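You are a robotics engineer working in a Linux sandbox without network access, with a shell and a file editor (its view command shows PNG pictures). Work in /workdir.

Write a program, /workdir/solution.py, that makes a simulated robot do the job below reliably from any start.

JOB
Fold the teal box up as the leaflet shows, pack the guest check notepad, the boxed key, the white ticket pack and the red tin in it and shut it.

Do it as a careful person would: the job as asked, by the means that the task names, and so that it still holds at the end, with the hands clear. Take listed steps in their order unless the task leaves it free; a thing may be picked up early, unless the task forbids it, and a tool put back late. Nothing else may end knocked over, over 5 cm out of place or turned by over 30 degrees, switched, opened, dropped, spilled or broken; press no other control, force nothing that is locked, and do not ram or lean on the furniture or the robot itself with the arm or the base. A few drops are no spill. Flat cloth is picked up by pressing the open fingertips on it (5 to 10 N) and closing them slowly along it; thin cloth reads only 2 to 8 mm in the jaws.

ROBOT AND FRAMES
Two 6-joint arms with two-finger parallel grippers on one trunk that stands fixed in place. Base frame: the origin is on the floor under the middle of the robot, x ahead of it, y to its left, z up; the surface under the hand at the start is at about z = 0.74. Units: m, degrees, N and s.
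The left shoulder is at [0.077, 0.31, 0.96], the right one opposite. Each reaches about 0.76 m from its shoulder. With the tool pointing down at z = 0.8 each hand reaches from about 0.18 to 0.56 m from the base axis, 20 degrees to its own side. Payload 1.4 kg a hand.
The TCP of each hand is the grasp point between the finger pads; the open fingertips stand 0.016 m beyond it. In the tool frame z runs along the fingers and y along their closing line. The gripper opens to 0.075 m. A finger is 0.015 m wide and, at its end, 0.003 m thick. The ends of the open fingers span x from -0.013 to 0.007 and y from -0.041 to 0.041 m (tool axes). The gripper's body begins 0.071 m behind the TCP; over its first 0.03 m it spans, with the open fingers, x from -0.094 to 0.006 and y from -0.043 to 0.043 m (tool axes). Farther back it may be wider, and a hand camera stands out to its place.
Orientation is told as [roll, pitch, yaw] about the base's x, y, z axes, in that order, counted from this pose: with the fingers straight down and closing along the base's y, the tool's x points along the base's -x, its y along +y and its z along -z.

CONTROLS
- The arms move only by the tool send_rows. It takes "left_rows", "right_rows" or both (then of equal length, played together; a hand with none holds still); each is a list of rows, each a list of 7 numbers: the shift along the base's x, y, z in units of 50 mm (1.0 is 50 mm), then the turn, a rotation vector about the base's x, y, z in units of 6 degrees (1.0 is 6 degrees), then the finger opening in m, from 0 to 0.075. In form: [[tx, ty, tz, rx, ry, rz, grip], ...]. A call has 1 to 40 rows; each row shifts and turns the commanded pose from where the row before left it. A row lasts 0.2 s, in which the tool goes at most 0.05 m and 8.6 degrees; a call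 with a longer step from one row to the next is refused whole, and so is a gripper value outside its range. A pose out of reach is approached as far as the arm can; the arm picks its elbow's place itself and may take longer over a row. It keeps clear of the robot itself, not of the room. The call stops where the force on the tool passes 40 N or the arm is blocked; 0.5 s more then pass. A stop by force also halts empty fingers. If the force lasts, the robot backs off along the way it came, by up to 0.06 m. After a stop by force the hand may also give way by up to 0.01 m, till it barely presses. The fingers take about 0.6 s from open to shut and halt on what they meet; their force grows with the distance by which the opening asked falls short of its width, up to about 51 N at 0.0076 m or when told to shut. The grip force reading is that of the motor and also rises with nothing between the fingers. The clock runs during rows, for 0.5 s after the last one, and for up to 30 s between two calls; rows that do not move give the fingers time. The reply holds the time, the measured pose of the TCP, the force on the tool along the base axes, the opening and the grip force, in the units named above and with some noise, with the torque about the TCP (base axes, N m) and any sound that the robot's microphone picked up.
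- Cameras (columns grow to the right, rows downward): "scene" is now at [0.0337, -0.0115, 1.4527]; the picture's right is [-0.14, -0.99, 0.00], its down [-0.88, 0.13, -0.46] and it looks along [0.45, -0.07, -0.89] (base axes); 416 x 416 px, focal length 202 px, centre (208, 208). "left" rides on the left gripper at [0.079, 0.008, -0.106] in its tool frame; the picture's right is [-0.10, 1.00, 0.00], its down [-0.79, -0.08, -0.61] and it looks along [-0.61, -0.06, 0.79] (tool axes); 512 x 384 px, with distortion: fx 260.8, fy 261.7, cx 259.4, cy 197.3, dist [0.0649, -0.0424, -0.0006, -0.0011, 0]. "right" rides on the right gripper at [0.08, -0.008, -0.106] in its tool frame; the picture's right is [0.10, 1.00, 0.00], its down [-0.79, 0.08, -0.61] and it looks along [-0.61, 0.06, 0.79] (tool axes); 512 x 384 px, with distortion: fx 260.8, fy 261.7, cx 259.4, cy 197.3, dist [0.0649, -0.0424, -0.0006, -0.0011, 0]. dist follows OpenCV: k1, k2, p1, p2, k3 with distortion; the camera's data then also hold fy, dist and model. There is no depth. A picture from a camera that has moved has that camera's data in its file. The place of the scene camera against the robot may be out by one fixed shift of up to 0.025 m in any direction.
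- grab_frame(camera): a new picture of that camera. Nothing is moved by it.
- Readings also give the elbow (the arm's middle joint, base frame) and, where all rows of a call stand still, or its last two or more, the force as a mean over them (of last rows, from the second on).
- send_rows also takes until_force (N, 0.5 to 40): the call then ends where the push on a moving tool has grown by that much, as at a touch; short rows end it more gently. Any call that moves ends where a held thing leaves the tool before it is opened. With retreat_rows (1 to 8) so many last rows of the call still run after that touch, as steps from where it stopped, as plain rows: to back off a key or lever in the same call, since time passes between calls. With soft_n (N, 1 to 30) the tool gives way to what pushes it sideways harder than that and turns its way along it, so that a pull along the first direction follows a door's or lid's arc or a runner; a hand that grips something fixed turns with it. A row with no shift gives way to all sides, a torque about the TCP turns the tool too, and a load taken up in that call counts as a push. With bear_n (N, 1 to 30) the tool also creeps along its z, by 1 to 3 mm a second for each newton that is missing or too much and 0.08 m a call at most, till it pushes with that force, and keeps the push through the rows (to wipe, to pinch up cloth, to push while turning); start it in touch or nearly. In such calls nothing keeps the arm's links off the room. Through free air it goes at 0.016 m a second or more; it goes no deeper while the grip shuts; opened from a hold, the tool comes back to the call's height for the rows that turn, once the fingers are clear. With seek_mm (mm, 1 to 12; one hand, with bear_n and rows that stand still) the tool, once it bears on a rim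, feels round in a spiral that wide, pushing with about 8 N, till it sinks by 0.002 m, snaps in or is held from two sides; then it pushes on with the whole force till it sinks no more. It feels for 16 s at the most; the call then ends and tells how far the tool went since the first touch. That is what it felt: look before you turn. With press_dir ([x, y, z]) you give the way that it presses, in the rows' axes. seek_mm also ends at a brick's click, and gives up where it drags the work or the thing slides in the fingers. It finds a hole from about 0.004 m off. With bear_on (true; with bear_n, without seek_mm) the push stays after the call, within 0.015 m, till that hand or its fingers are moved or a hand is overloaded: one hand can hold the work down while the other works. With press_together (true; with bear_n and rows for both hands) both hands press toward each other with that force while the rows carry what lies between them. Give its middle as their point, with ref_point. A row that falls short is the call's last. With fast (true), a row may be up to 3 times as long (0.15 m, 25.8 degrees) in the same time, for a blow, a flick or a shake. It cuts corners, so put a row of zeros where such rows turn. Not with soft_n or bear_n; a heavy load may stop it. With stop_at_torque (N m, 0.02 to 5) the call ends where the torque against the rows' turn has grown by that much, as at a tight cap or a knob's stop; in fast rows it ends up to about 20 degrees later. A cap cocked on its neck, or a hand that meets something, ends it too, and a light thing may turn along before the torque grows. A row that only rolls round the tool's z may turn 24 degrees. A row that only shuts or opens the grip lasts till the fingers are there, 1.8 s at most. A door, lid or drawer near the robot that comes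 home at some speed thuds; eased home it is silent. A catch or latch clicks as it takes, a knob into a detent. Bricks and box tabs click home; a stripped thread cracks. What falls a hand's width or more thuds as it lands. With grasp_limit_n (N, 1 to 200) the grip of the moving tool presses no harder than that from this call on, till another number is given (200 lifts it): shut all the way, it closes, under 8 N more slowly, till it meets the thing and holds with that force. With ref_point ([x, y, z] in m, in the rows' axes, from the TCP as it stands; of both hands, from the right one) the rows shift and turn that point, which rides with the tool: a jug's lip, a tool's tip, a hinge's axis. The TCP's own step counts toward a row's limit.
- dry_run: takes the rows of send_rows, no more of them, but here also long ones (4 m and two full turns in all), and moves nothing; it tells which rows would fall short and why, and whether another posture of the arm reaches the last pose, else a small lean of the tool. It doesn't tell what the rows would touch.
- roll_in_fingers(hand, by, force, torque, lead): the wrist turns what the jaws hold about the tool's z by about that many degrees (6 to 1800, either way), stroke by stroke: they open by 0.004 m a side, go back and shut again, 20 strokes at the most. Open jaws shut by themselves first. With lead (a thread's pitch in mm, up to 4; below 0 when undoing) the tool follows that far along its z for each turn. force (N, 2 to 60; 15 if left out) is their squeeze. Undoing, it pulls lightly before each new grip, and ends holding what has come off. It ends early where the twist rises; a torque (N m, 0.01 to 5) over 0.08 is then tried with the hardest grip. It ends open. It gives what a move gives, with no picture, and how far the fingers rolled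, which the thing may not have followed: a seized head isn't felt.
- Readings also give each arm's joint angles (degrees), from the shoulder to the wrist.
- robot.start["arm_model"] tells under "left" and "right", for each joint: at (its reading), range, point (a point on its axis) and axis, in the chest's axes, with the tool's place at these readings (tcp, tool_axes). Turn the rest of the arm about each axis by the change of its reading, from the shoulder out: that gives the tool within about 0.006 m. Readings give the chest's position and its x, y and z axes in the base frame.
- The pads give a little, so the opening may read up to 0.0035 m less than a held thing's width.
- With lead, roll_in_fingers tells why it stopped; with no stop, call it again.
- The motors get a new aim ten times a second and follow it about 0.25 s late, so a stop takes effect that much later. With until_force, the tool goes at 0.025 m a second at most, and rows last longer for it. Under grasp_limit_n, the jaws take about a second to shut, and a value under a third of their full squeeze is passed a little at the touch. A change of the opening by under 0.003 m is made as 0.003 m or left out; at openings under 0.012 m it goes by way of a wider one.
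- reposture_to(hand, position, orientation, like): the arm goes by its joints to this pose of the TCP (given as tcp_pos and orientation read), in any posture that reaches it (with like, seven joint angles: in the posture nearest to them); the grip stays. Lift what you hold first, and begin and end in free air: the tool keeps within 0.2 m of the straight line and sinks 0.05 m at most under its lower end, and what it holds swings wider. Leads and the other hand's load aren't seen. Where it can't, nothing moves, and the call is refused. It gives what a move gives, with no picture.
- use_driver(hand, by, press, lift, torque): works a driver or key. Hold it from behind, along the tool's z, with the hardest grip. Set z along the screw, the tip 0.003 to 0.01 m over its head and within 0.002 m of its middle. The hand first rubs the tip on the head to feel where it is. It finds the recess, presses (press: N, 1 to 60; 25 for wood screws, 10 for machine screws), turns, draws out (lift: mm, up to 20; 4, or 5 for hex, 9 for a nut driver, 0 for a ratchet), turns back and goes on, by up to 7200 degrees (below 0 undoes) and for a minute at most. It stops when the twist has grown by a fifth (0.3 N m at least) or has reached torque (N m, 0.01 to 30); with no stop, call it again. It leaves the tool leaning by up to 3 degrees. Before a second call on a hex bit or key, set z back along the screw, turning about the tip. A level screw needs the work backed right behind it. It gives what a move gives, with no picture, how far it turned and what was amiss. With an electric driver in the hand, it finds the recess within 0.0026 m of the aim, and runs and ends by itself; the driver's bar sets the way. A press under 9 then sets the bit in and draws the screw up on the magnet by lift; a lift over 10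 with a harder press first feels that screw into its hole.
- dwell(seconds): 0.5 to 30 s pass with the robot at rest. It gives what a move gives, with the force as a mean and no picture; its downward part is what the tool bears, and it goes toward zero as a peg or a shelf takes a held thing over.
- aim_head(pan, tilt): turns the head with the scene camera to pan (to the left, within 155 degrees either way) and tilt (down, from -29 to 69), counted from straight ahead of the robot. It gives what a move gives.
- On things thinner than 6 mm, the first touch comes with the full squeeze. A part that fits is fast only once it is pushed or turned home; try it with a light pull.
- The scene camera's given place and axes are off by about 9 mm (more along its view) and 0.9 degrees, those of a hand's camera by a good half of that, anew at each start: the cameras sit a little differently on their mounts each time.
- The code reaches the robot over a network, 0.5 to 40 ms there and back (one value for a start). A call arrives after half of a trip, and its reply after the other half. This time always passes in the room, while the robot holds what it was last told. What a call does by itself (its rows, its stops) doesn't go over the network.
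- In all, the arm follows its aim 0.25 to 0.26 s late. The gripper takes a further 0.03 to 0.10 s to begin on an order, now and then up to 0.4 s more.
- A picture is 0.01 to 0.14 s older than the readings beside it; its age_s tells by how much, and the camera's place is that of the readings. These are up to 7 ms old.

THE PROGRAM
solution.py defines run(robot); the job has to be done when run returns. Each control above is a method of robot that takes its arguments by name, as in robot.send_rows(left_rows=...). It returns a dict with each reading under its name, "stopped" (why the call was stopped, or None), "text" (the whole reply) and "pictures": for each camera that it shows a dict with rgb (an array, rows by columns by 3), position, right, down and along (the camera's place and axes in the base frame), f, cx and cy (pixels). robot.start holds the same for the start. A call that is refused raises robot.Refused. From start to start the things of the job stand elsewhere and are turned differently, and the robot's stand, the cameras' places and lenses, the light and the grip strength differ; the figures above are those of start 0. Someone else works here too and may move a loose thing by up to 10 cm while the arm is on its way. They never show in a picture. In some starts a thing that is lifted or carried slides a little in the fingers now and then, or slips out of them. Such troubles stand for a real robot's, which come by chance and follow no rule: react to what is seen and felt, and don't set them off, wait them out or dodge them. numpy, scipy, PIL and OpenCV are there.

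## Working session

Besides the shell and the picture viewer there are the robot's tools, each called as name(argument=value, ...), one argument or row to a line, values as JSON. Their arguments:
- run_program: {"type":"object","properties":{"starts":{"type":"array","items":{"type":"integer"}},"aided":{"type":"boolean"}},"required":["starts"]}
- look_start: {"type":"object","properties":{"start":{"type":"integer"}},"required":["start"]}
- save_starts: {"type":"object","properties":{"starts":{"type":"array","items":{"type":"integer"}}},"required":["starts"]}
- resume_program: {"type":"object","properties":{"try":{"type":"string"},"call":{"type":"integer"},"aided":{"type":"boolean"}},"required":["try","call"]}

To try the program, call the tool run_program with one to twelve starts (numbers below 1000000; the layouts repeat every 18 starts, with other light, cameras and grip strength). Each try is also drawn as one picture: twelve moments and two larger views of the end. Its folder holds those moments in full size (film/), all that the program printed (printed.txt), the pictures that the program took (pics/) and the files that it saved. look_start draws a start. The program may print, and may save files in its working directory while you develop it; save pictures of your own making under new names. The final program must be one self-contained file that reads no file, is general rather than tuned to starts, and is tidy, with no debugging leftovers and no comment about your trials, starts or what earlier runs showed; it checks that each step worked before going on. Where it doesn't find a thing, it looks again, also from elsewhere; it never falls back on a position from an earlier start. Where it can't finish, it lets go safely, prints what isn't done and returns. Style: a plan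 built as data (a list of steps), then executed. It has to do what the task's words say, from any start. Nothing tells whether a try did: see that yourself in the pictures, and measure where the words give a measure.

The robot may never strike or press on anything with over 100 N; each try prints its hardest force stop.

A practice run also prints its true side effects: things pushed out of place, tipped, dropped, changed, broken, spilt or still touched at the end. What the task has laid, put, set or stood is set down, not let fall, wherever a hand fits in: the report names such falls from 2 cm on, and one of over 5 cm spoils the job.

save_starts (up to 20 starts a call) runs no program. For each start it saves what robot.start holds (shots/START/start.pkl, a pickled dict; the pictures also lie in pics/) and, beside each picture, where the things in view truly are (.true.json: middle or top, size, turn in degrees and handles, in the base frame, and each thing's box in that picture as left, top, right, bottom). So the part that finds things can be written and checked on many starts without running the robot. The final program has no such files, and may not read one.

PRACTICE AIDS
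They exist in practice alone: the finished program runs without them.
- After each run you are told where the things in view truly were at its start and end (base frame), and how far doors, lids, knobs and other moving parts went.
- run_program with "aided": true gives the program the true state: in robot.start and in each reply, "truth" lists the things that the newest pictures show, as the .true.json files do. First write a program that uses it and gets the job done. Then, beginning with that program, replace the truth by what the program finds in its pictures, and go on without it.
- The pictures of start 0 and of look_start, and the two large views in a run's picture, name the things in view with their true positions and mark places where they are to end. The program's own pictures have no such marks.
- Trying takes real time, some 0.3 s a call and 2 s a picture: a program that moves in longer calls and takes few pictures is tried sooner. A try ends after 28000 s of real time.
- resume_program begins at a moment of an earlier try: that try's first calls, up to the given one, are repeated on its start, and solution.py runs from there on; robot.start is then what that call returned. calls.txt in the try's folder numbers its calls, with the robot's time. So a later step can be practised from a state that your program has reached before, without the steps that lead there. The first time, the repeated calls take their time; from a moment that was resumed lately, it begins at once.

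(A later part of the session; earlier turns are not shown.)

```bash
cd /workdir; ls; cat build.sh; cat src/ORDER; wc -l src/*.py
```

```text
__pycache__
build.sh
old
pics
runs
shots
solution.py
src
start0
tmp
#!/bin/bash
# build.sh EXPERIMENT [RUN CALL]
cd /workdir/src; cat $(cat ORDER) dev.py $1 > ../solution.py
python3 - "$2" "$3" >> ../solution.py <<'P'
import sys,pickle,glob,base64
if sys.argv[1]:
    n=int(sys.argv[2]);r=pickle.load(open(glob.glob(f'/workdir/runs/{sys.argv[1]}*/log.pkl')[0],'rb'))[n-1]
    if 'after' in r: a=r['after']
    else:
        s=dict(r['state']);a=dict(offsets=r['offsets'],mounts=r['mounts'],aim=r['aim'],grip=s.pop('grip'),true=s.pop('true'),job=dict(s,box=('BOX',*s['box'])))
    print('\n\nRESUME =',repr(base64.b64encode(pickle.dumps(dict(a,n=n))).decode()))
else: print('\n\nRESUME = None')
P
python3 -m py_compile ../solution.py
kin.py body.py cam.py box.py fit.py rig.py calib.py job.py
   66 src/body.py
   79 src/box.py
  104 src/calib.py
   62 src/cam.py
  124 src/dev.py
  131 src/fit.py
  322 src/job.py
  120 src/kin.py
  113 src/rig.py
  109 src/table.py
 1230 total
```

```bash
cd /workdir; cat src/kin.py src/body.py src/cam.py
```

```text
import functools
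import itertools

import numpy as np
import cv2
from scipy import ndimage
from scipy.optimize import least_squares
from scipy.spatial import ConvexHull
from scipy.spatial.transform import Rotation as Rot

HANDS = ('left', 'right')
SIDE = {'left': 1.0, 'right': -1.0}
DOWN = np.diag([-1.0, 1.0, -1.0])
EX, EY, EZ = np.eye(3)
TABLE = 0.74


def unit(v):
    v = np.asarray(v, float)
    return v / np.linalg.norm(v)


def rot(axis, deg):
    return Rot.from_rotvec(unit(axis) * np.radians(deg)).as_matrix()


def frame(R=None, p=(0, 0, 0)):
    T = np.eye(4)
    if R is not None:
        T[:3, :3] = R
    T[:3, 3] = p
    return T


def inv(T):
    return frame(T[:3, :3].T, -T[:3, :3].T @ T[:3, 3])


def apply(T, pts):
    return np.asarray(pts, float) @ T[:3, :3].T + T[:3, 3]


def apply_all(frames, pts):
    """Each of the points in each of the frames."""
    return pts @ np.swapaxes(frames[..., :3, :3], -1, -2) + frames[..., None, :3, 3]


def about(axis, point, deg):
    R = rot(axis, deg)
    return frame(R, np.asarray(point) - R @ point)


def shifted(T, d):
    return frame(T[:3, :3], T[:3, 3] + d)


def turn_between(A, B):
    return np.degrees(Rot.from_matrix(B[:3, :3] @ A[:3, :3].T).as_rotvec())


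def blend(A, B, s):
    R = Rot.from_rotvec(np.radians(turn_between(A, B)) * s).as_matrix() @ A[:3, :3]
    return frame(R, A[:3, 3] + s * (B[:3, 3] - A[:3, 3]))


def axes(z, x):
    """Tool axes with the fingers along z and the camera side toward x."""
    z = unit(z)
    x = unit(np.asarray(x, float) - z * np.dot(x, z))
    return np.column_stack([x, np.cross(z, x), z])


# Arm geometry with the joints, counted from the elbow-square posture, at zero.
UPPER, FORE, WRIST, TCP_FROM_WRIST = 0.264, np.array([0.245, 0.06]), 0.074, np.array([0.044, 0, 0.1663])
Q_ZERO = np.array([0, 0, 90, 90, 90, 0.0])
Q_RANGE = np.array([[-148, 173], [-88, 118], [22, 175], [-88, 88], [2, 178], [-118, 118.0]])


def joint_lines(hand):
    s = SIDE[hand]
    points = np.array([[.06, .3 * s, .92], [.08, .3 * s, .96], [.08, .3 * s, 1.224],
                       [.325, .3 * s, 1.284], [.325, .3 * s, 1.21], [.325, .3 * s, 1.21]])
    return points, np.array([-s * EZ, EY, EY, EY, s * EX, s * EZ])


def link_frames(hand, q):
    T, out = np.eye(4), []
    for p, a, d in zip(*joint_lines(hand), np.asarray(q) - Q_ZERO):
        T = T @ about(a, p, d)
        out.append(T)
    return out


def forward(hand, q):
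    return link_frames(hand, q)[-1] @ frame(DOWN, [.281, .3 * SIDE[hand], 1.0437])


def inverse(hand, T):
    """Joint angles for tool poses, in degrees. Beyond its reach the elbow is given as more than straight."""
    s = SIDE[hand]
    x, y, z = np.moveaxis(T[..., :3, 3] - T[..., :3, :3] @ TCP_FROM_WRIST - [.06, .3 * s, .96], -1, 0)
    pan = np.arctan2(y, x)
    M = np.moveaxis(T[..., :3, :3] @ DOWN, (-2, -1), (0, 1))
    ahead, across = np.cos(pan) * M[0] + np.sin(pan) * M[1], np.cos(pan) * M[1] - np.sin(pan) * M[0]
    pitch, roll, spin = np.arctan2(ahead[2], M[2, 2]), -np.arcsin(np.clip(across[2], -1, 1)), np.arctan2(across[0], across[1])
    r, z = np.hypot(x, y) - 0.02 + WRIST * np.sin(pitch), z + WRIST * np.cos(pitch)
    d, fore = np.hypot(r, z), np.hypot(*FORE)
    upper = np.arctan2(r, z) - np.arccos(np.clip((UPPER ** 2 + d * d - fore ** 2) / (2 * UPPER * d), -1, 1))
    bend = np.arccos(np.clip((d * d - UPPER ** 2 - fore ** 2) / (2 * UPPER * fore), -1, 1)) - np.arctan2(*FORE)
    bend = bend - 10 * np.maximum(d - UPPER - fore, 0)
    return np.degrees(np.stack([-s * pan, upper, bend, pitch - upper - bend, s * roll, s * spin], -1)) + Q_ZERO


def level(x, y, yaw):
    """A frame that lies on the table."""
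    return frame(rot(EZ, yaw), [x, y, TABLE])


def yaw_of(T):
    return np.degrees(np.arctan2(T[1, 0], T[0, 0]))


OPEN, TIP = 0.075, 0.016
SLOPE = np.array([-.026, 0, -.010])
STIFFNESS = np.array([80, 80, 80, 10, 10, 10.0])


def tip_pose(R, point, y=0.0):
    """The tool pose that has the end of the fingers, y off their middle, at a point."""
    return frame(R, np.asarray(point) - R @ np.array([0, y, TIP]))


def loaded(hand, T, force, spot=(0, 0, TIP)):
    """The pose to ask for so that the soft arm, standing at T, presses there with a spot of its hand."""
    q, point = inverse(hand, T), apply(T, spot)
    torques = [np.dot(F[:3, :3] @ axis, np.cross(point - apply(F, hub), force))
               for F, hub, axis in zip(link_frames(hand, q), *joint_lines(hand))]
    give = np.degrees(torques / STIFFNESS)
    return forward(hand, q + give / max(1, abs(give).max() / 11)) @ inv(forward(hand, q)) @ T


def joint_room(hand, T, offsets=0.0):
    """By about how many degrees poses keep within the arm's limits and off the robot's own trunk."""
    q = inverse(hand, T) - offsets
    camera = apply_all(T, np.array([[.085, 0, -.115]]))[..., 0, :2] - [.06, .3 * SIDE[hand]]
    limits = np.minimum(q - Q_RANGE[:, 0], Q_RANGE[:, 1] - q).min(-1)
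    return np.min([limits, 77 - q[..., 0], 300 * (np.linalg.norm(camera, axis=-1) - .115)], 0)


def block(xs, ys, zs):
    return np.array([[x, y, z] for x in xs for y in ys for z in zs])


def hand_parts(gap):
    """Corners of the convex parts of a hand, in its tool frame."""
    slices = [(.016, -.005, .003), (0, -.016, .0045), (-.025, -.041, .012), (-.05, -.062, .026), (-.069, -.062, .026)]
    fingers = [np.vstack([block((x, .007), (s * gap / 2, s * (gap / 2 + thick)), (z,)) for z, x, thick in pair])
               for s in (-1, 1) for pair in zip(slices, slices[1:])]
    return fingers + [block((-.094, .007), (-.045, .045), (-.069, -.10)), block((-.08, -.008), (-.036, .036), (-.10, -.2)),
                      block((-.01, .075), (-.012, .012), (-.11, -.135)), block((.062, .102), (-.03, .03), (-.095, -.135))]


def arm_parts(hand, q, gap):
    """Corners of the convex parts of a whole arm, in the base frame."""
    links, (points, _) = link_frames(hand, q), joint_lines(hand)
    shoulder, elbow, wrist, _, hub = (apply(links[j], points[j]) for j in (1, 2, 3, 4, 5))
    motor = apply(links[3], points[4] + [.07, 0, 0])
    ball = np.vstack([np.eye(3), -np.eye(3), block((-.6, .6), (-.6, .6), (-.6, .6))])
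    rods = [np.vstack([a + ball * r, b + ball * r])
            for a, b, r in ((shoulder, elbow, .055), (elbow, wrist, .06), (wrist, hub, .05), (hub, motor, .045))]
    return [apply(forward(hand, q), part) for part in hand_parts(gap)] + rods


HAND_CORNERS = np.vstack(hand_parts(OPEN))


@functools.lru_cache(None)
def hand_faces(gap):
    return [ConvexHull(part).equations for part in hand_parts(gap)]


def hand_clearance(T, gap, points):
    """About how far the hand keeps from a cloud of points."""
    P = apply(inv(T), points)
    P = P[np.linalg.norm(P - [0, 0, -.09], axis=1) < .17]
    return min((P @ E[:, :3].T + E[:, 3]).max(1).min() for E in hand_faces(round(gap, 3))) if len(P) else .03


class View:
    """A picture with its lens, the place of its camera and the pixels that the arms leave free."""

    def __init__(self, pic):
        self.rgb = np.ascontiguousarray(pic['rgb'])
        self.f = np.array([pic['f'], pic.get('fy') or pic['f']], float)
        self.c = np.array([pic['cx'], pic['cy']], float) - 0.5
        self.dist = np.zeros(5) if pic.get('dist') is None else np.array(pic['dist'], float)
        R = np.column_stack([pic['right'], pic['down'], pic['along']])
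        self.T = frame(Rot.from_matrix(R).as_matrix(), pic['position'])
        self.free = np.zeros(self.rgb.shape[:2], np.uint8)
        self.free[2:-2, 2:-2] = 1
        self.smooth = cv2.GaussianBlur(self.rgb.astype(np.float32), (0, 0), 0.7)
        r, g, b = np.moveaxis(self.smooth, 2, 0)
        self.teal = (g + b - 2 * r) / (r + g + b + 20)
        self.light = np.log(g + 10)

    def pixels(self, P):
        """Pixels of points given in the camera's own axes."""
        z = np.maximum(P[..., 2], 1e-3)
        x, y = np.clip(P[..., 0] / z, -30, 30), np.clip(P[..., 1] / z, -30, 30)
        k1, k2, p1, p2, k3 = self.dist
        r2 = np.minimum(x * x + y * y, 2.0)
        g = 1 + r2 * (k1 + r2 * (k2 + r2 * k3))
        u = np.stack([x * g + 2 * p1 * x * y + p2 * (r2 + 2 * x * x), y * g + p1 * (r2 + 2 * y * y) + 2 * p2 * x * y], -1)
        return np.where(P[..., 2:] > 1e-3, u * self.f + self.c, -1e4)

    def project(self, pts):
        return self.pixels(apply(inv(self.T), pts))

    def rays(self, uv):
        K = np.array([[self.f[0], 0, self.c[0]], [0, self.f[1], self.c[1]], [0, 0, 1]])
        xy = cv2.undistortPoints(np.asarray(uv, float).reshape(-1, 1, 2), K, self.dist).reshape(-1, 2)
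        return np.column_stack([xy, np.ones(len(xy))]) @ self.T[:3, :3].T

    def on_plane(self, uv, z):
        d = self.rays(uv)
        return self.T[:3, 3] + d * ((z - self.T[2, 3]) / d[:, 2:])

    def hide(self, parts, margin):
        """Marks the pixels that convex bodies cover as not free."""
        for part in parts:
            P = apply(inv(self.T), part)
            near, far = P[P[:, 2] <= .02], P[P[:, 2] > .02]
            if len(far):
                cuts = [a + (b - a) * (.02 - a[2]) / (b[2] - a[2]) for a in near for b in far]
                hull = cv2.convexHull(self.pixels(np.vstack([far, *cuts])).astype(np.int32))
                cv2.fillConvexPoly(self.free, hull, 0)
                cv2.polylines(self.free, [hull], True, 0, 2 * margin)


def sample(image, uv):
    uv = uv.astype(np.float32)
    return cv2.remap(image, uv[..., 0], uv[..., 1], cv2.INTER_LINEAR)


def grid(T, xs, ys):
    """Points of a frame's plane: rows along its x, columns along its y."""
    X, Y = np.meshgrid(xs, ys, indexing='ij')
    return apply(T, np.stack([X, Y, 0 * X], -1))
```

```bash
cd /workdir; cat src/box.py src/fit.py
```

```text
# The box, in its own frame: origin under the middle of the floor panel, y toward the lid, z up.
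CARD = 0.002
HX, HY, WALL = 0.101, 0.0745, 0.055
EAR_Y, EAR_END = 0.0722, 0.1313
LID_Y, LID_END, LID_X = 0.1297, 0.2716, 0.0973
TOP_Y, INNER_Y, INNER_END = -0.1296, -0.134, -0.1873
WING_X, FLAP_END = 0.1455, 0.3195


def _panels():
    """name: (parent, point on the crease, axis of the crease, outline as it lies flat)."""
    def strip(x0, y0, x1, y1):
        return [(-x0, y0), (x0, y0), (x1, y1), (-x1, y1)]
    P = {'floor': (None, (0, 0), EZ, strip(HX, -HY, HX, HY)),
         'front': ('floor', (0, -HY), -EX, strip(HX, -HY, HX, TOP_Y)),
         'top': ('front', (0, TOP_Y), -EX, strip(.099, TOP_Y, .099, INNER_Y)),
         'inner': ('top', (0, INNER_Y), -EX, strip(.0985, INNER_Y, .0955, INNER_END)),
         'back': ('floor', (0, HY), EX, strip(HX, HY, HX, LID_Y)),
         'lid': ('back', (0, LID_Y), EX, strip(LID_X, LID_Y, LID_X, LID_END)),
         'flap': ('lid', (0, LID_END), EX, strip(.094, LID_END, .081, FLAP_END))}
    wing = [(LID_X, .1335), (.1135, .1405), (.126, .1535), (.137, .170), (WING_X, .189), (WING_X, .2487), (LID_X, .2675)]
    ear = [(.1035, EAR_Y), (.1545, EAR_Y), (.1545, .113), (.144, EAR_END), (.1035, EAR_END)]
    for s, n in ((-1, '-'), (1, '+')):
        P['side' + n] = ('floor', (s * HX, 0), -s * EY, [(s * HX, -EAR_Y), (s * .156, -EAR_Y), (s * .156, EAR_Y), (s * HX, EAR_Y)])
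        P['wing' + n] = ('lid', (s * LID_X, 0), -s * EY, [(s * x, y) for x, y in wing])
        for t, e in ((-1, 'front ear'), (1, 'back ear')):
            P[e + n] = ('side' + n, (0, t * EAR_Y), t * EX, [(s * x, t * y) for x, y in ear])
    return {name: (parent, np.array([*point, CARD / 2]), axis, np.array(outline))
            for name, (parent, point, axis, outline) in P.items()}


PANELS = _panels()
NAMES = list(PANELS)


def carried_by(name):
    """The creases between a panel and the floor."""
    return [] if name == 'floor' else [name] + carried_by(PANELS[name][0])


def depth_inside(outline, xy):
    """How far points lie inside a convex outline; below zero outside it."""
    along = np.roll(outline, -1, 0) - outline
    inward = np.column_stack([-along[:, 1], along[:, 0]]) / np.linalg.norm(along, axis=1)[:, None]
    inward *= np.sign(np.dot(outline.mean(0) - outline[0], inward[0]))
    return (xy @ inward.T - (outline * inward).sum(1)).min(-1)


class Box:
    """Where the box lies and how far each of its creases is bent."""

    def __init__(self, T, angles=None):
        self.T = T
        self.angles = dict.fromkeys(NAMES[1:], 0.0) if angles is None else dict(angles)
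        self.frames = {'floor': T}
        for name, (parent, point, axis, _) in list(PANELS.items())[1:]:
            self.frames[name] = self.frames[parent] @ about(axis, point, self.angles[name])

    def bent(self, angles):
        return Box(self.T, {**self.angles, **angles})

    def at(self, T):
        return Box(T, self.angles)

    def corners(self, name):
        outline = PANELS[name][3]
        return apply(self.frames[name], np.column_stack([outline, np.full(len(outline), CARD / 2)]))

    def hides(self, eye, pts, slack=0.004):
        """Which points have card between them and the eye."""
        hidden = np.zeros(len(pts), bool)
        far = np.linalg.norm(pts - eye, axis=1)
        for name, F in self.frames.items():
            e, P = apply(inv(F), eye), apply(inv(F), pts)
            s = (CARD / 2 - e[2]) / (P[:, 2] - e[2] + 1e-12)
            hidden |= (s > 0) & ((1 - s) * far > slack) & (depth_inside(PANELS[name][3], e[:2] + s[:, None] * (P - e)[:, :2]) > 0)
        return hidden


def _rim():
    """Points along the outlines of the panels: panel, place, outward normal, and whether it is a crease."""
    rows = []
    for k, (name, (_, _, _, outline)) in enumerate(PANELS.items()):
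        for a, b in zip(outline, np.roll(outline, -1, 0)):
            count = int(np.linalg.norm(b - a) / .005)
            normal = unit([b[1] - a[1], a[0] - b[0]])
            normal *= np.sign(np.dot(a - outline.mean(0), normal))
            for p in a + np.outer((np.arange(count) + .5) / max(count, 1), b - a):
                beyond = [n for n in NAMES if depth_inside(PANELS[n][3], p + normal * .0005) > 0]
                if not beyond or beyond[0] == PANELS[name][0]:
                    rows.append((k, [*p, 0], [*normal, 0], bool(beyond)))
    return [np.array(column) for column in zip(*rows)]


RIM_PANEL, RIM_POINT, RIM_NORMAL, RIM_CREASE = _rim()
RIM_MOVED = np.array([[n in carried_by(name) for n in NAMES[1:]] for name in NAMES])[RIM_PANEL]


def rim_in_view(view, box):
    """The rim points that the picture should show: number, place, pixel, outward direction in the picture."""
    F = np.array([box.frames[n] for n in NAMES])[RIM_PANEL]
    eye, up = view.T[:3, 3], F[:, :3, 2]
    face = np.sign(((eye - F[:, :3, 3]) * up).sum(1))[:, None]
    P = np.einsum('nij,nj->ni', F[:, :3, :3], RIM_POINT) + F[:, :3, 3] + up * (1 + face) * CARD / 2
    N = np.einsum('nij,nj->ni', F[:, :3, :3], RIM_NORMAL)
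    uv = view.project(P)
    level = np.array([0] + [abs(box.angles[n]) < 12 for n in NAMES[1:]], bool)[RIM_PANEL]
    k = np.flatnonzero((sample(view.free, uv[None])[0] > 0) & (~RIM_CREASE | (level & (face[:, 0] > 0))))
    k = k[~box.hides(eye, P[k])]
    P, N, up, face, uv = P[k], N[k], up[k], face[k], uv[k]
    along = view.project(P + .001 * np.cross(N, up)) - uv
    out = np.column_stack([-along[:, 1], along[:, 0]]) / (np.linalg.norm(along, axis=1)[:, None] + 1e-9)
    cut_shows = ((eye - P) * N).sum(1)[:, None] > 0
    out *= np.sign(((view.project(P + .001 * (N - .5 * cut_shows * face * up)) - uv) * out).sum(1))[:, None]
    return k, P, uv, out


def profiles(image, uv, out, steps):
    """The picture along short lines across an edge, averaged a little along it."""
    S = uv[:, None] + out[:, None] * steps[:, None]
    along = np.column_stack([-out[:, 1], out[:, 0]])[:, None]
    return np.mean([sample(image, S + k * along).astype(np.float32) for k in (-1.2, 0, 1.2)], 0)


def peaks(response, steps, reach):
    """For each line the offset of its best peak near the middle, and the peak's height."""
    inner = response[:, 1:-1]
    is_peak = (inner >= response[:, :-2]) & (inner >= response[:, 2:]) & (abs(steps[1:-1]) <= reach)
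    j = (np.minimum(inner, 4) * is_peak * np.exp(-(steps[1:-1] / reach) ** 2)).argmax(1) + 1
    n = np.arange(len(j))
    a, b, c = response[n, j - 1], response[n, j], response[n, j + 1]
    return steps[j] + .5 * np.clip(.5 * (a - c) / (a - 2 * b + c - 1e-9), -.5, .5), b * is_peak[n, j - 1]


def rim_offsets(view, k, uv, out, reach):
    """By how many pixels the picture's edges lie outside the model's, and which were found."""
    steps = np.arange(-reach - 4, reach + 4.1, .5)
    teal, light, free = (profiles(image, uv, out, steps) for image in (view.teal, view.light, view.free))
    cut = -ndimage.gaussian_filter1d(teal, 2, order=1) / .012 * (ndimage.maximum_filter1d(teal, 11) > .22)
    crease = ndimage.gaussian_filter1d(light, 2.5, order=2) / .0012 * (ndimage.minimum_filter1d(teal, 13) > .15)
    response = np.where(RIM_CREASE[k, None], crease * (reach <= 5), cut) * (ndimage.minimum_filter1d(free, 7) > .9)
    offset, height = peaks(response, steps, reach)
    return offset, height > 1


def twist(x):
    return frame(Rot.from_rotvec(x[3:6]).as_matrix(), x[:3])


def untwist(T):
    return np.r_[T[:3, 3], Rot.from_matrix(T[:3, :3]).as_rotvec()]


def rim_slopes(view, box, k, P, uv, out):
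    """How the rim points move across their edges with the box's pose and with each crease."""
    G = np.stack([((view.project(P + 1e-4 * e) - uv) * out).sum(1) / 1e-4 for e in np.eye(3)], 1)
    R = box.T[:3, :3]
    bends = [(np.cross(box.frames[n][:3, :3] @ PANELS[n][2], P - apply(box.frames[n], PANELS[n][1])) * G).sum(1) for n in NAMES[1:]]
    return np.hstack([G @ R, np.cross(P - box.T[:3, 3], G) @ R, np.column_stack(bends) * RIM_MOVED[k]])


def fit_box(views, start, pose_sigma, angle_sigma, reaches):
    """Draws the model onto the edges in the pictures. Gives it, the share of its rim that was met, and the information."""
    sigma = np.r_[pose_sigma[:3], np.radians(pose_sigma[3:]), np.radians([angle_sigma.get(n, .01) for n in NAMES[1:]])]
    x, box, share, info = np.zeros(len(sigma)), start, 0.0, np.zeros((len(sigma),) * 2)
    for reach in reaches:
        slopes, offsets, expected = [], [], 0
        for view in views:
            k, P, uv, out = rim_in_view(view, box)
            if len(k) > 3:
                offset, found = rim_offsets(view, k, uv, out, reach)
                slopes.append(rim_slopes(view, box, k, P, uv, out)[found])
                offsets.append(offset[found])
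                expected += np.sum(~RIM_CREASE[k] | found)
        if not slopes:
            return start, 0.0, 0 * info
        J, r, step = np.vstack(slopes), np.concatenate(offsets), 0 * x
        for scale in np.maximum(reach * np.array([.5, .3, .2, .15]), .5):
            weight = 1 / (scale ** 2 + (r - J @ step) ** 2) ** 2 * scale ** 2 / 4
            info = J.T @ (J * weight[:, None])
            step = np.linalg.solve(info + np.diag(sigma ** -2), J.T @ (weight * r) - x / sigma ** 2)
        x += step
        box = Box(start.T @ twist(x), {n: start.angles[n] + d for n, d in zip(NAMES[1:], np.degrees(x[6:]))})
        share = np.sum(abs(r - J @ step) < 1.2) / max(expected, 40)
    return box, share, info


def place_by_outline(view, box, turns, span, cell=0.004):
    """Lays the box's outline over the teal patch in the picture, as both fall on the table."""
    n, m = int((span + .42) / cell), int(.42 / cell)
    middle, eye = np.array([*box.T[:2, 3], TABLE + CARD]), view.T[:3, 3]
    steps = np.arange(-n, n + 1) * cell
    uv = view.project(grid(frame(None, middle), steps, steps))
    votes = np.clip((sample(view.teal, uv) - .2) * 10, -1, 1) * sample(view.free, uv)
    best = (-np.inf, box)
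    for turn in turns:
        turned = box.at(about(EZ, middle, turn) @ box.T)
        shape = np.zeros((2 * m + 1,) * 2, np.uint8)
        for name in NAMES:
            P = turned.corners(name) - eye
            P = eye + P * (middle[2] - eye[2]) / np.minimum(P[:, 2:], -.02) - middle
            cv2.fillConvexPoly(shape, np.round((P[:, 1::-1] / cell + m) * 8).astype(np.int32), 1, shift=3)
        match = cv2.matchTemplate(votes.astype(np.float32), shape.astype(np.float32), cv2.TM_CCORR)
        i, j = np.unravel_index(match.argmax(), match.shape)
        score = match[i, j] * cell ** 2
        if score > best[0]:
            best = (score, box.at(shifted(turned.T, np.array([i + m - n, j + m - n, 0]) * cell)))
    return best[1], best[0]
```

```bash
cd /workdir; cat src/rig.py src/calib.py
```

```text
class Failed(Exception):
    """A step that did not come off."""


class Rig:
    """The two arms and the cameras. Its poses are real ones: the motors' readings put right by the calibration."""

    def __init__(self, robot):
        self.robot = robot
        self.reply = robot.start
        self.offsets = {h: np.zeros(6) for h in HANDS}
        self.mounts = {camera: np.eye(4) for camera in (*HANDS, 'scene')}
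        self.aim = {h: self.read_pose(h) for h in HANDS}
        self.grip = {h: float(np.clip(self.gap(h), 0, OPEN)) for h in HANDS}

    def call(self, control, **arguments):
        try:
            self.reply = {**self.reply, 'stopped': None, **getattr(self.robot, control)(**arguments)}
        except self.robot.Refused as refusal:
            raise Failed(f'{control} was refused: {refusal}') from None
        return self.reply

    def gap(self, hand):
        return self.reply[hand + '_finger_gap']

    def force(self, hand):
        return np.array(self.reply[hand + '_contact_force'])

    def torque(self, hand):
        return np.array(self.reply[hand + '_wrist_torque'])

    def read_pose(self, hand):
        R = Rot.from_euler('xyz', self.reply[hand + '_orientation'], degrees=True).as_matrix()
        return frame(R @ DOWN, self.reply[hand + '_tcp_pos'])

    def to_real(self, hand, T):
        return forward(hand, inverse(hand, T) + self.offsets[hand])

    def to_motor(self, hand, T):
        """The pose to ask the motors for, held within their range."""
        return forward(hand, np.clip(inverse(hand, T) - self.offsets[hand], *(Q_RANGE + (.5, -.5)).T))

    def pose(self, hand):
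        return self.to_real(hand, self.read_pose(hand))

    def target(self, hand):
        return self.to_real(hand, self.aim[hand])

    def joints(self, hand):
        return inverse(hand, self.pose(hand))

    def move(self, paths, grip=None, step=0.04, turn=7.0, rest=0, **options):
        """Takes the hands through lists of poses, in step with each other. Tells whether they got to the end.

        A hand's grip is one opening, or one for each of its poses."""
        paths = {**{h: [] for h in grip or {}}, **paths}
        count = max(max(map(len, paths.values())), 1)
        legs = {h: [self.aim[h]] + [self.to_motor(h, T) for T in path] for h, path in paths.items()}
        legs = {h: way + way[-1:] * (count + 1 - len(way)) for h, way in legs.items()}
        grips = {h: np.broadcast_to({**self.grip, **(grip or {})}[h], count) for h in paths}
        rows = {h: [] for h in paths}
        for i in range(count):
            pieces = max(max(np.linalg.norm(way[i + 1][:3, 3] - way[i][:3, 3]) / step,
                             np.linalg.norm(turn_between(way[i], way[i + 1])) / turn, 1) for way in legs.values())
            pieces = int(np.ceil(pieces - 1e-6))
            for h, way in legs.items():
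                row = np.r_[(way[i + 1][:3, 3] - way[i][:3, 3]) / .05, turn_between(way[i], way[i + 1]) / 6] / pieces
                rows[h] += [[*row.tolist(), float(grips[h][i])]] * pieces
        for h in paths:
            self.grip[h] = float(grips[h][-1])
            rows[h] += [[0.0] * 6 + [self.grip[h]]] * rest
        for first in range(0, max(map(len, rows.values())), 40):
            reply = self.call('send_rows', **{h + '_rows': r[first:first + 40] for h, r in rows.items()}, **options)
            if reply['stopped'] or 'out of reach' in reply['text']:
                self.aim.update({h: self.read_pose(h) for h in (HANDS if reply['stopped'] else paths)})
                return False
        self.aim.update({h: way[-1] for h, way in legs.items()})
        return True

    def route(self, hand, T, height):
        """A way through free air: straight up to a height, over by the joints, straight down."""
        up, down = ([shifted(end, EZ * rise) for rise in np.linspace(0, most, int(np.ceil(most / .045)) + 1)]
                    for end in (self.target(hand), T) for most in [max(height - end[2, 3], 0)])
        a, b = (np.clip(inverse(hand, way[-1]), *Q_RANGE.T) for way in (up, down))
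        count = int(max(np.abs(b - a).max() / 7, np.linalg.norm(down[-1][:3, 3] - up[-1][:3, 3]) / .035)) + 1
        over = [forward(hand, a + (b - a) * s) for s in np.linspace(0, 1, count + 1)[1:-1]]
        return up[1:] + [shifted(P, EZ * max(height - P[2, 3], 0)) for P in over] + down[::-1]

    def travel(self, targets, height=TABLE + .13, **options):
        if not self.move({h: self.route(h, T, height) for h, T in targets.items()}, step=.048, turn=8.4, **options):
            raise Failed(f"an arm was stopped on its way: {self.reply['stopped'] or 'out of reach'}")

    def park_pose(self, hand):
        return frame(rot(EZ, 30 * SIDE[hand]) @ DOWN, [.24, .45 * SIDE[hand], 1.0])

    def park(self, *hands):
        self.travel({h: self.park_pose(h) for h in hands})

    def look(self, camera):
        view = View(self.call('grab_frame', camera=camera)['pictures'][camera])
        view.camera, view.told = camera, view.T
        view.tool = self.read_pose(camera) if camera in HANDS else None
        view.T = self.camera_pose(view)
        for hand in HANDS:
            view.hide(arm_parts(hand, self.joints(hand), self.gap(hand)), 4 if camera == 'scene' else 7)
        return view

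    def camera_pose(self, view):
        if view.tool is None:
            return view.told @ self.mounts['scene']
        return self.to_real(view.camera, view.tool) @ inv(view.tool) @ view.told @ self.mounts[view.camera]


# Leans of the hand (outward, sideways, about itself) from which it looks at the flat box to learn its own errors.
SURVEY = {'right': [(0, 0, 0), (-22, 0, -85), (10, 35, -30), (-25, -30, 25), (28, -20, 70), (0, 10, 100), (-12, -40, -50)],
          'left': [(0, 0, 0), (-15, 10, 60), (25, 30, 20), (5, -30, -25), (35, -10, -45), (10, 0, -85), (-10, 20, -20)]}


def leaning(hand, point, outward, sideways, spin):
    """Tool axes for a hand near a point, counted from the plane of its arm."""
    pan = np.degrees(np.arctan2(point[1] - .3 * SIDE[hand], point[0] - .06))
    return rot(EZ, pan) @ rot(EY, -outward) @ rot(EX, sideways) @ rot(EZ, spin) @ DOWN


def survey_pose(hand, box, lean, lens):
    """A pose with that lean from which the hand's camera sees much of the box's outline, widely spread."""
    rim = apply(box.T, RIM_POINT[~RIM_CREASE])
    mount = inv(lens.tool) @ lens.told
    options = []
    for point in block(np.arange(.24, .56, .04), np.arange(-.5, .25, .05), (TABLE + .13, TABLE + .19)):
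        T = frame(leaning(hand, point, *lean), point)
        if joint_room(hand, T) > 8 and apply(T, HAND_CORNERS)[:, 0].max() < rim[:, 0].max():
            P = apply(inv(T @ mount), rim)
            uv = lens.pixels(P)
            seen = sample(lens.free, uv[None])[0] > 0
            if seen.sum() > 30:
                options.append((np.sum(seen / np.linalg.norm(P, axis=1)) * np.linalg.det(np.cov(uv[seen].T)) ** .5, T))
    return max(options, key=lambda option: option[0])[1] if options else None


def finger_ends(hand):
    """The points of the open fingers that the hand's camera sees as their ends."""
    return block((.0035,), np.array([-1, 1]) * (OPEN / 2 + .0021) - .001 * SIDE[hand], (.014,))


def finger_pixels(views):
    """The ends of what stays dark in all of a hand's pictures."""
    view, pixels = views[0], []
    light = np.percentile([v.smooth[..., 1] for v in views], 60, axis=0)
    for u, v in np.round(view.pixels(apply(inv(view.told) @ view.tool, finger_ends(view.camera)))).astype(int):
        patch = cv2.resize(light[v - 35:v + 35, u - 30:u + 30], None, fx=4, fy=4, interpolation=cv2.INTER_CUBIC)
        labels, _ = ndimage.label(patch < np.mean(np.percentile(patch, (3, 60))))
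        rows, columns = np.nonzero(labels == np.bincount(labels[-1], minlength=2)[1:].argmax() + 1)
        end = rows < rows.min() + 20
        pixels.append([u - 30 + (columns[end].mean() - 1.5) / 4, v - 35 + (rows[end].mean() - 1.5) / 4])
    return np.array(pixels)


def sighting(view, box, turns, span):
    """The flat box as one picture has it: its pose in the camera's axes and a weight, or None."""
    rough, _ = place_by_outline(view, box, turns, span)
    reaches = (6, 4, 3, 3, 2, 2) if view.camera == 'scene' else (20, 14, 10, 7, 5, 4, 3, 3)
    found, share, info = fit_box([view], rough, (.03, .03, .03, 4, 4, 5), {}, reaches)
    if share < .55:
        return None
    unexplained = np.diag(np.r_[[.001] * 3, [.0035] * 3] ** 2)
    spread = np.linalg.inv(info[:6, :6] + np.eye(6)) + unexplained
    return view, inv(view.T) @ found.T, np.linalg.cholesky(np.linalg.inv(spread)).T


def solve_calibration(rig, sightings, fingers, box):
    """Sets the joint offsets and camera mounts that make all sightings agree, and gives the box's place."""
    sigma = np.r_[[1.2, 1.2, 1.2, 3, 3, 3] * 2, [.005, .005, .007, .007, .007, .007] * 2,
                  [.02, .02, .02, .012, .012, .012], .2, .2, 30, .002]
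    start = frame(rot(EZ, yaw_of(box.T)), [*box.T[:2, 3], TABLE])

    def adopt(u):
        p = u * sigma
        rig.offsets = {'left': p[:6], 'right': p[6:12]}
        rig.mounts = {'left': twist(p[12:18]), 'right': twist(p[18:24]), 'scene': twist(p[24:30])}
        return start @ frame(rot(EZ, p[32]), [p[30], p[31], p[33]])

    def misfit(u):
        T = adopt(u)
        errors = [W @ untwist(inv(rig.camera_pose(view) @ seen) @ T) for view, seen, W in sightings]
        errors += [(view.pixels(apply(inv(view.told @ rig.mounts[view.camera]) @ view.tool, finger_ends(view.camera))) - uv).ravel()
                   for view, uv in fingers]
        return np.concatenate([e / (1 + e @ e / 40) ** .25 for e in errors] + [u])

    return box.at(adopt(least_squares(misfit, np.zeros(len(sigma)), ftol=1e-4).x))


def calibrate(rig):
    """Finds the flat box and uses it as the target that shows the errors of the arms and cameras."""
    rig.travel({h: rig.park_pose(h) for h in HANDS}, grip=dict.fromkeys(HANDS, OPEN))
    rig.call('aim_head', pan=-10, tilt=60)
    first = sighting(rig.look('scene'), Box(frame(None, [.42, -.15, TABLE])), range(0, 360, 4), .35)
    if first is None:
        raise Failed('the flat box was not found')
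    sightings, fingers = [first], []
    box = Box(first[0].T @ first[1])
    for hand in ('right', 'left'):
        views = [rig.look(hand)]
        for lean in SURVEY[hand]:
            T = survey_pose(hand, box, lean, views[0])
            if T is not None:
                rig.travel({hand: T}, rest=2)
                views.append(rig.look(hand))
                seen = sighting(views[-1], box, range(-12, 13, 3), .06)
                if seen is not None:
                    sightings.append(seen)
                    box = solve_calibration(rig, sightings, fingers, box)
        fingers.append((views[0], finger_pixels(views)))
        rig.park(hand)
    return solve_calibration(rig, sightings, fingers, box)
```

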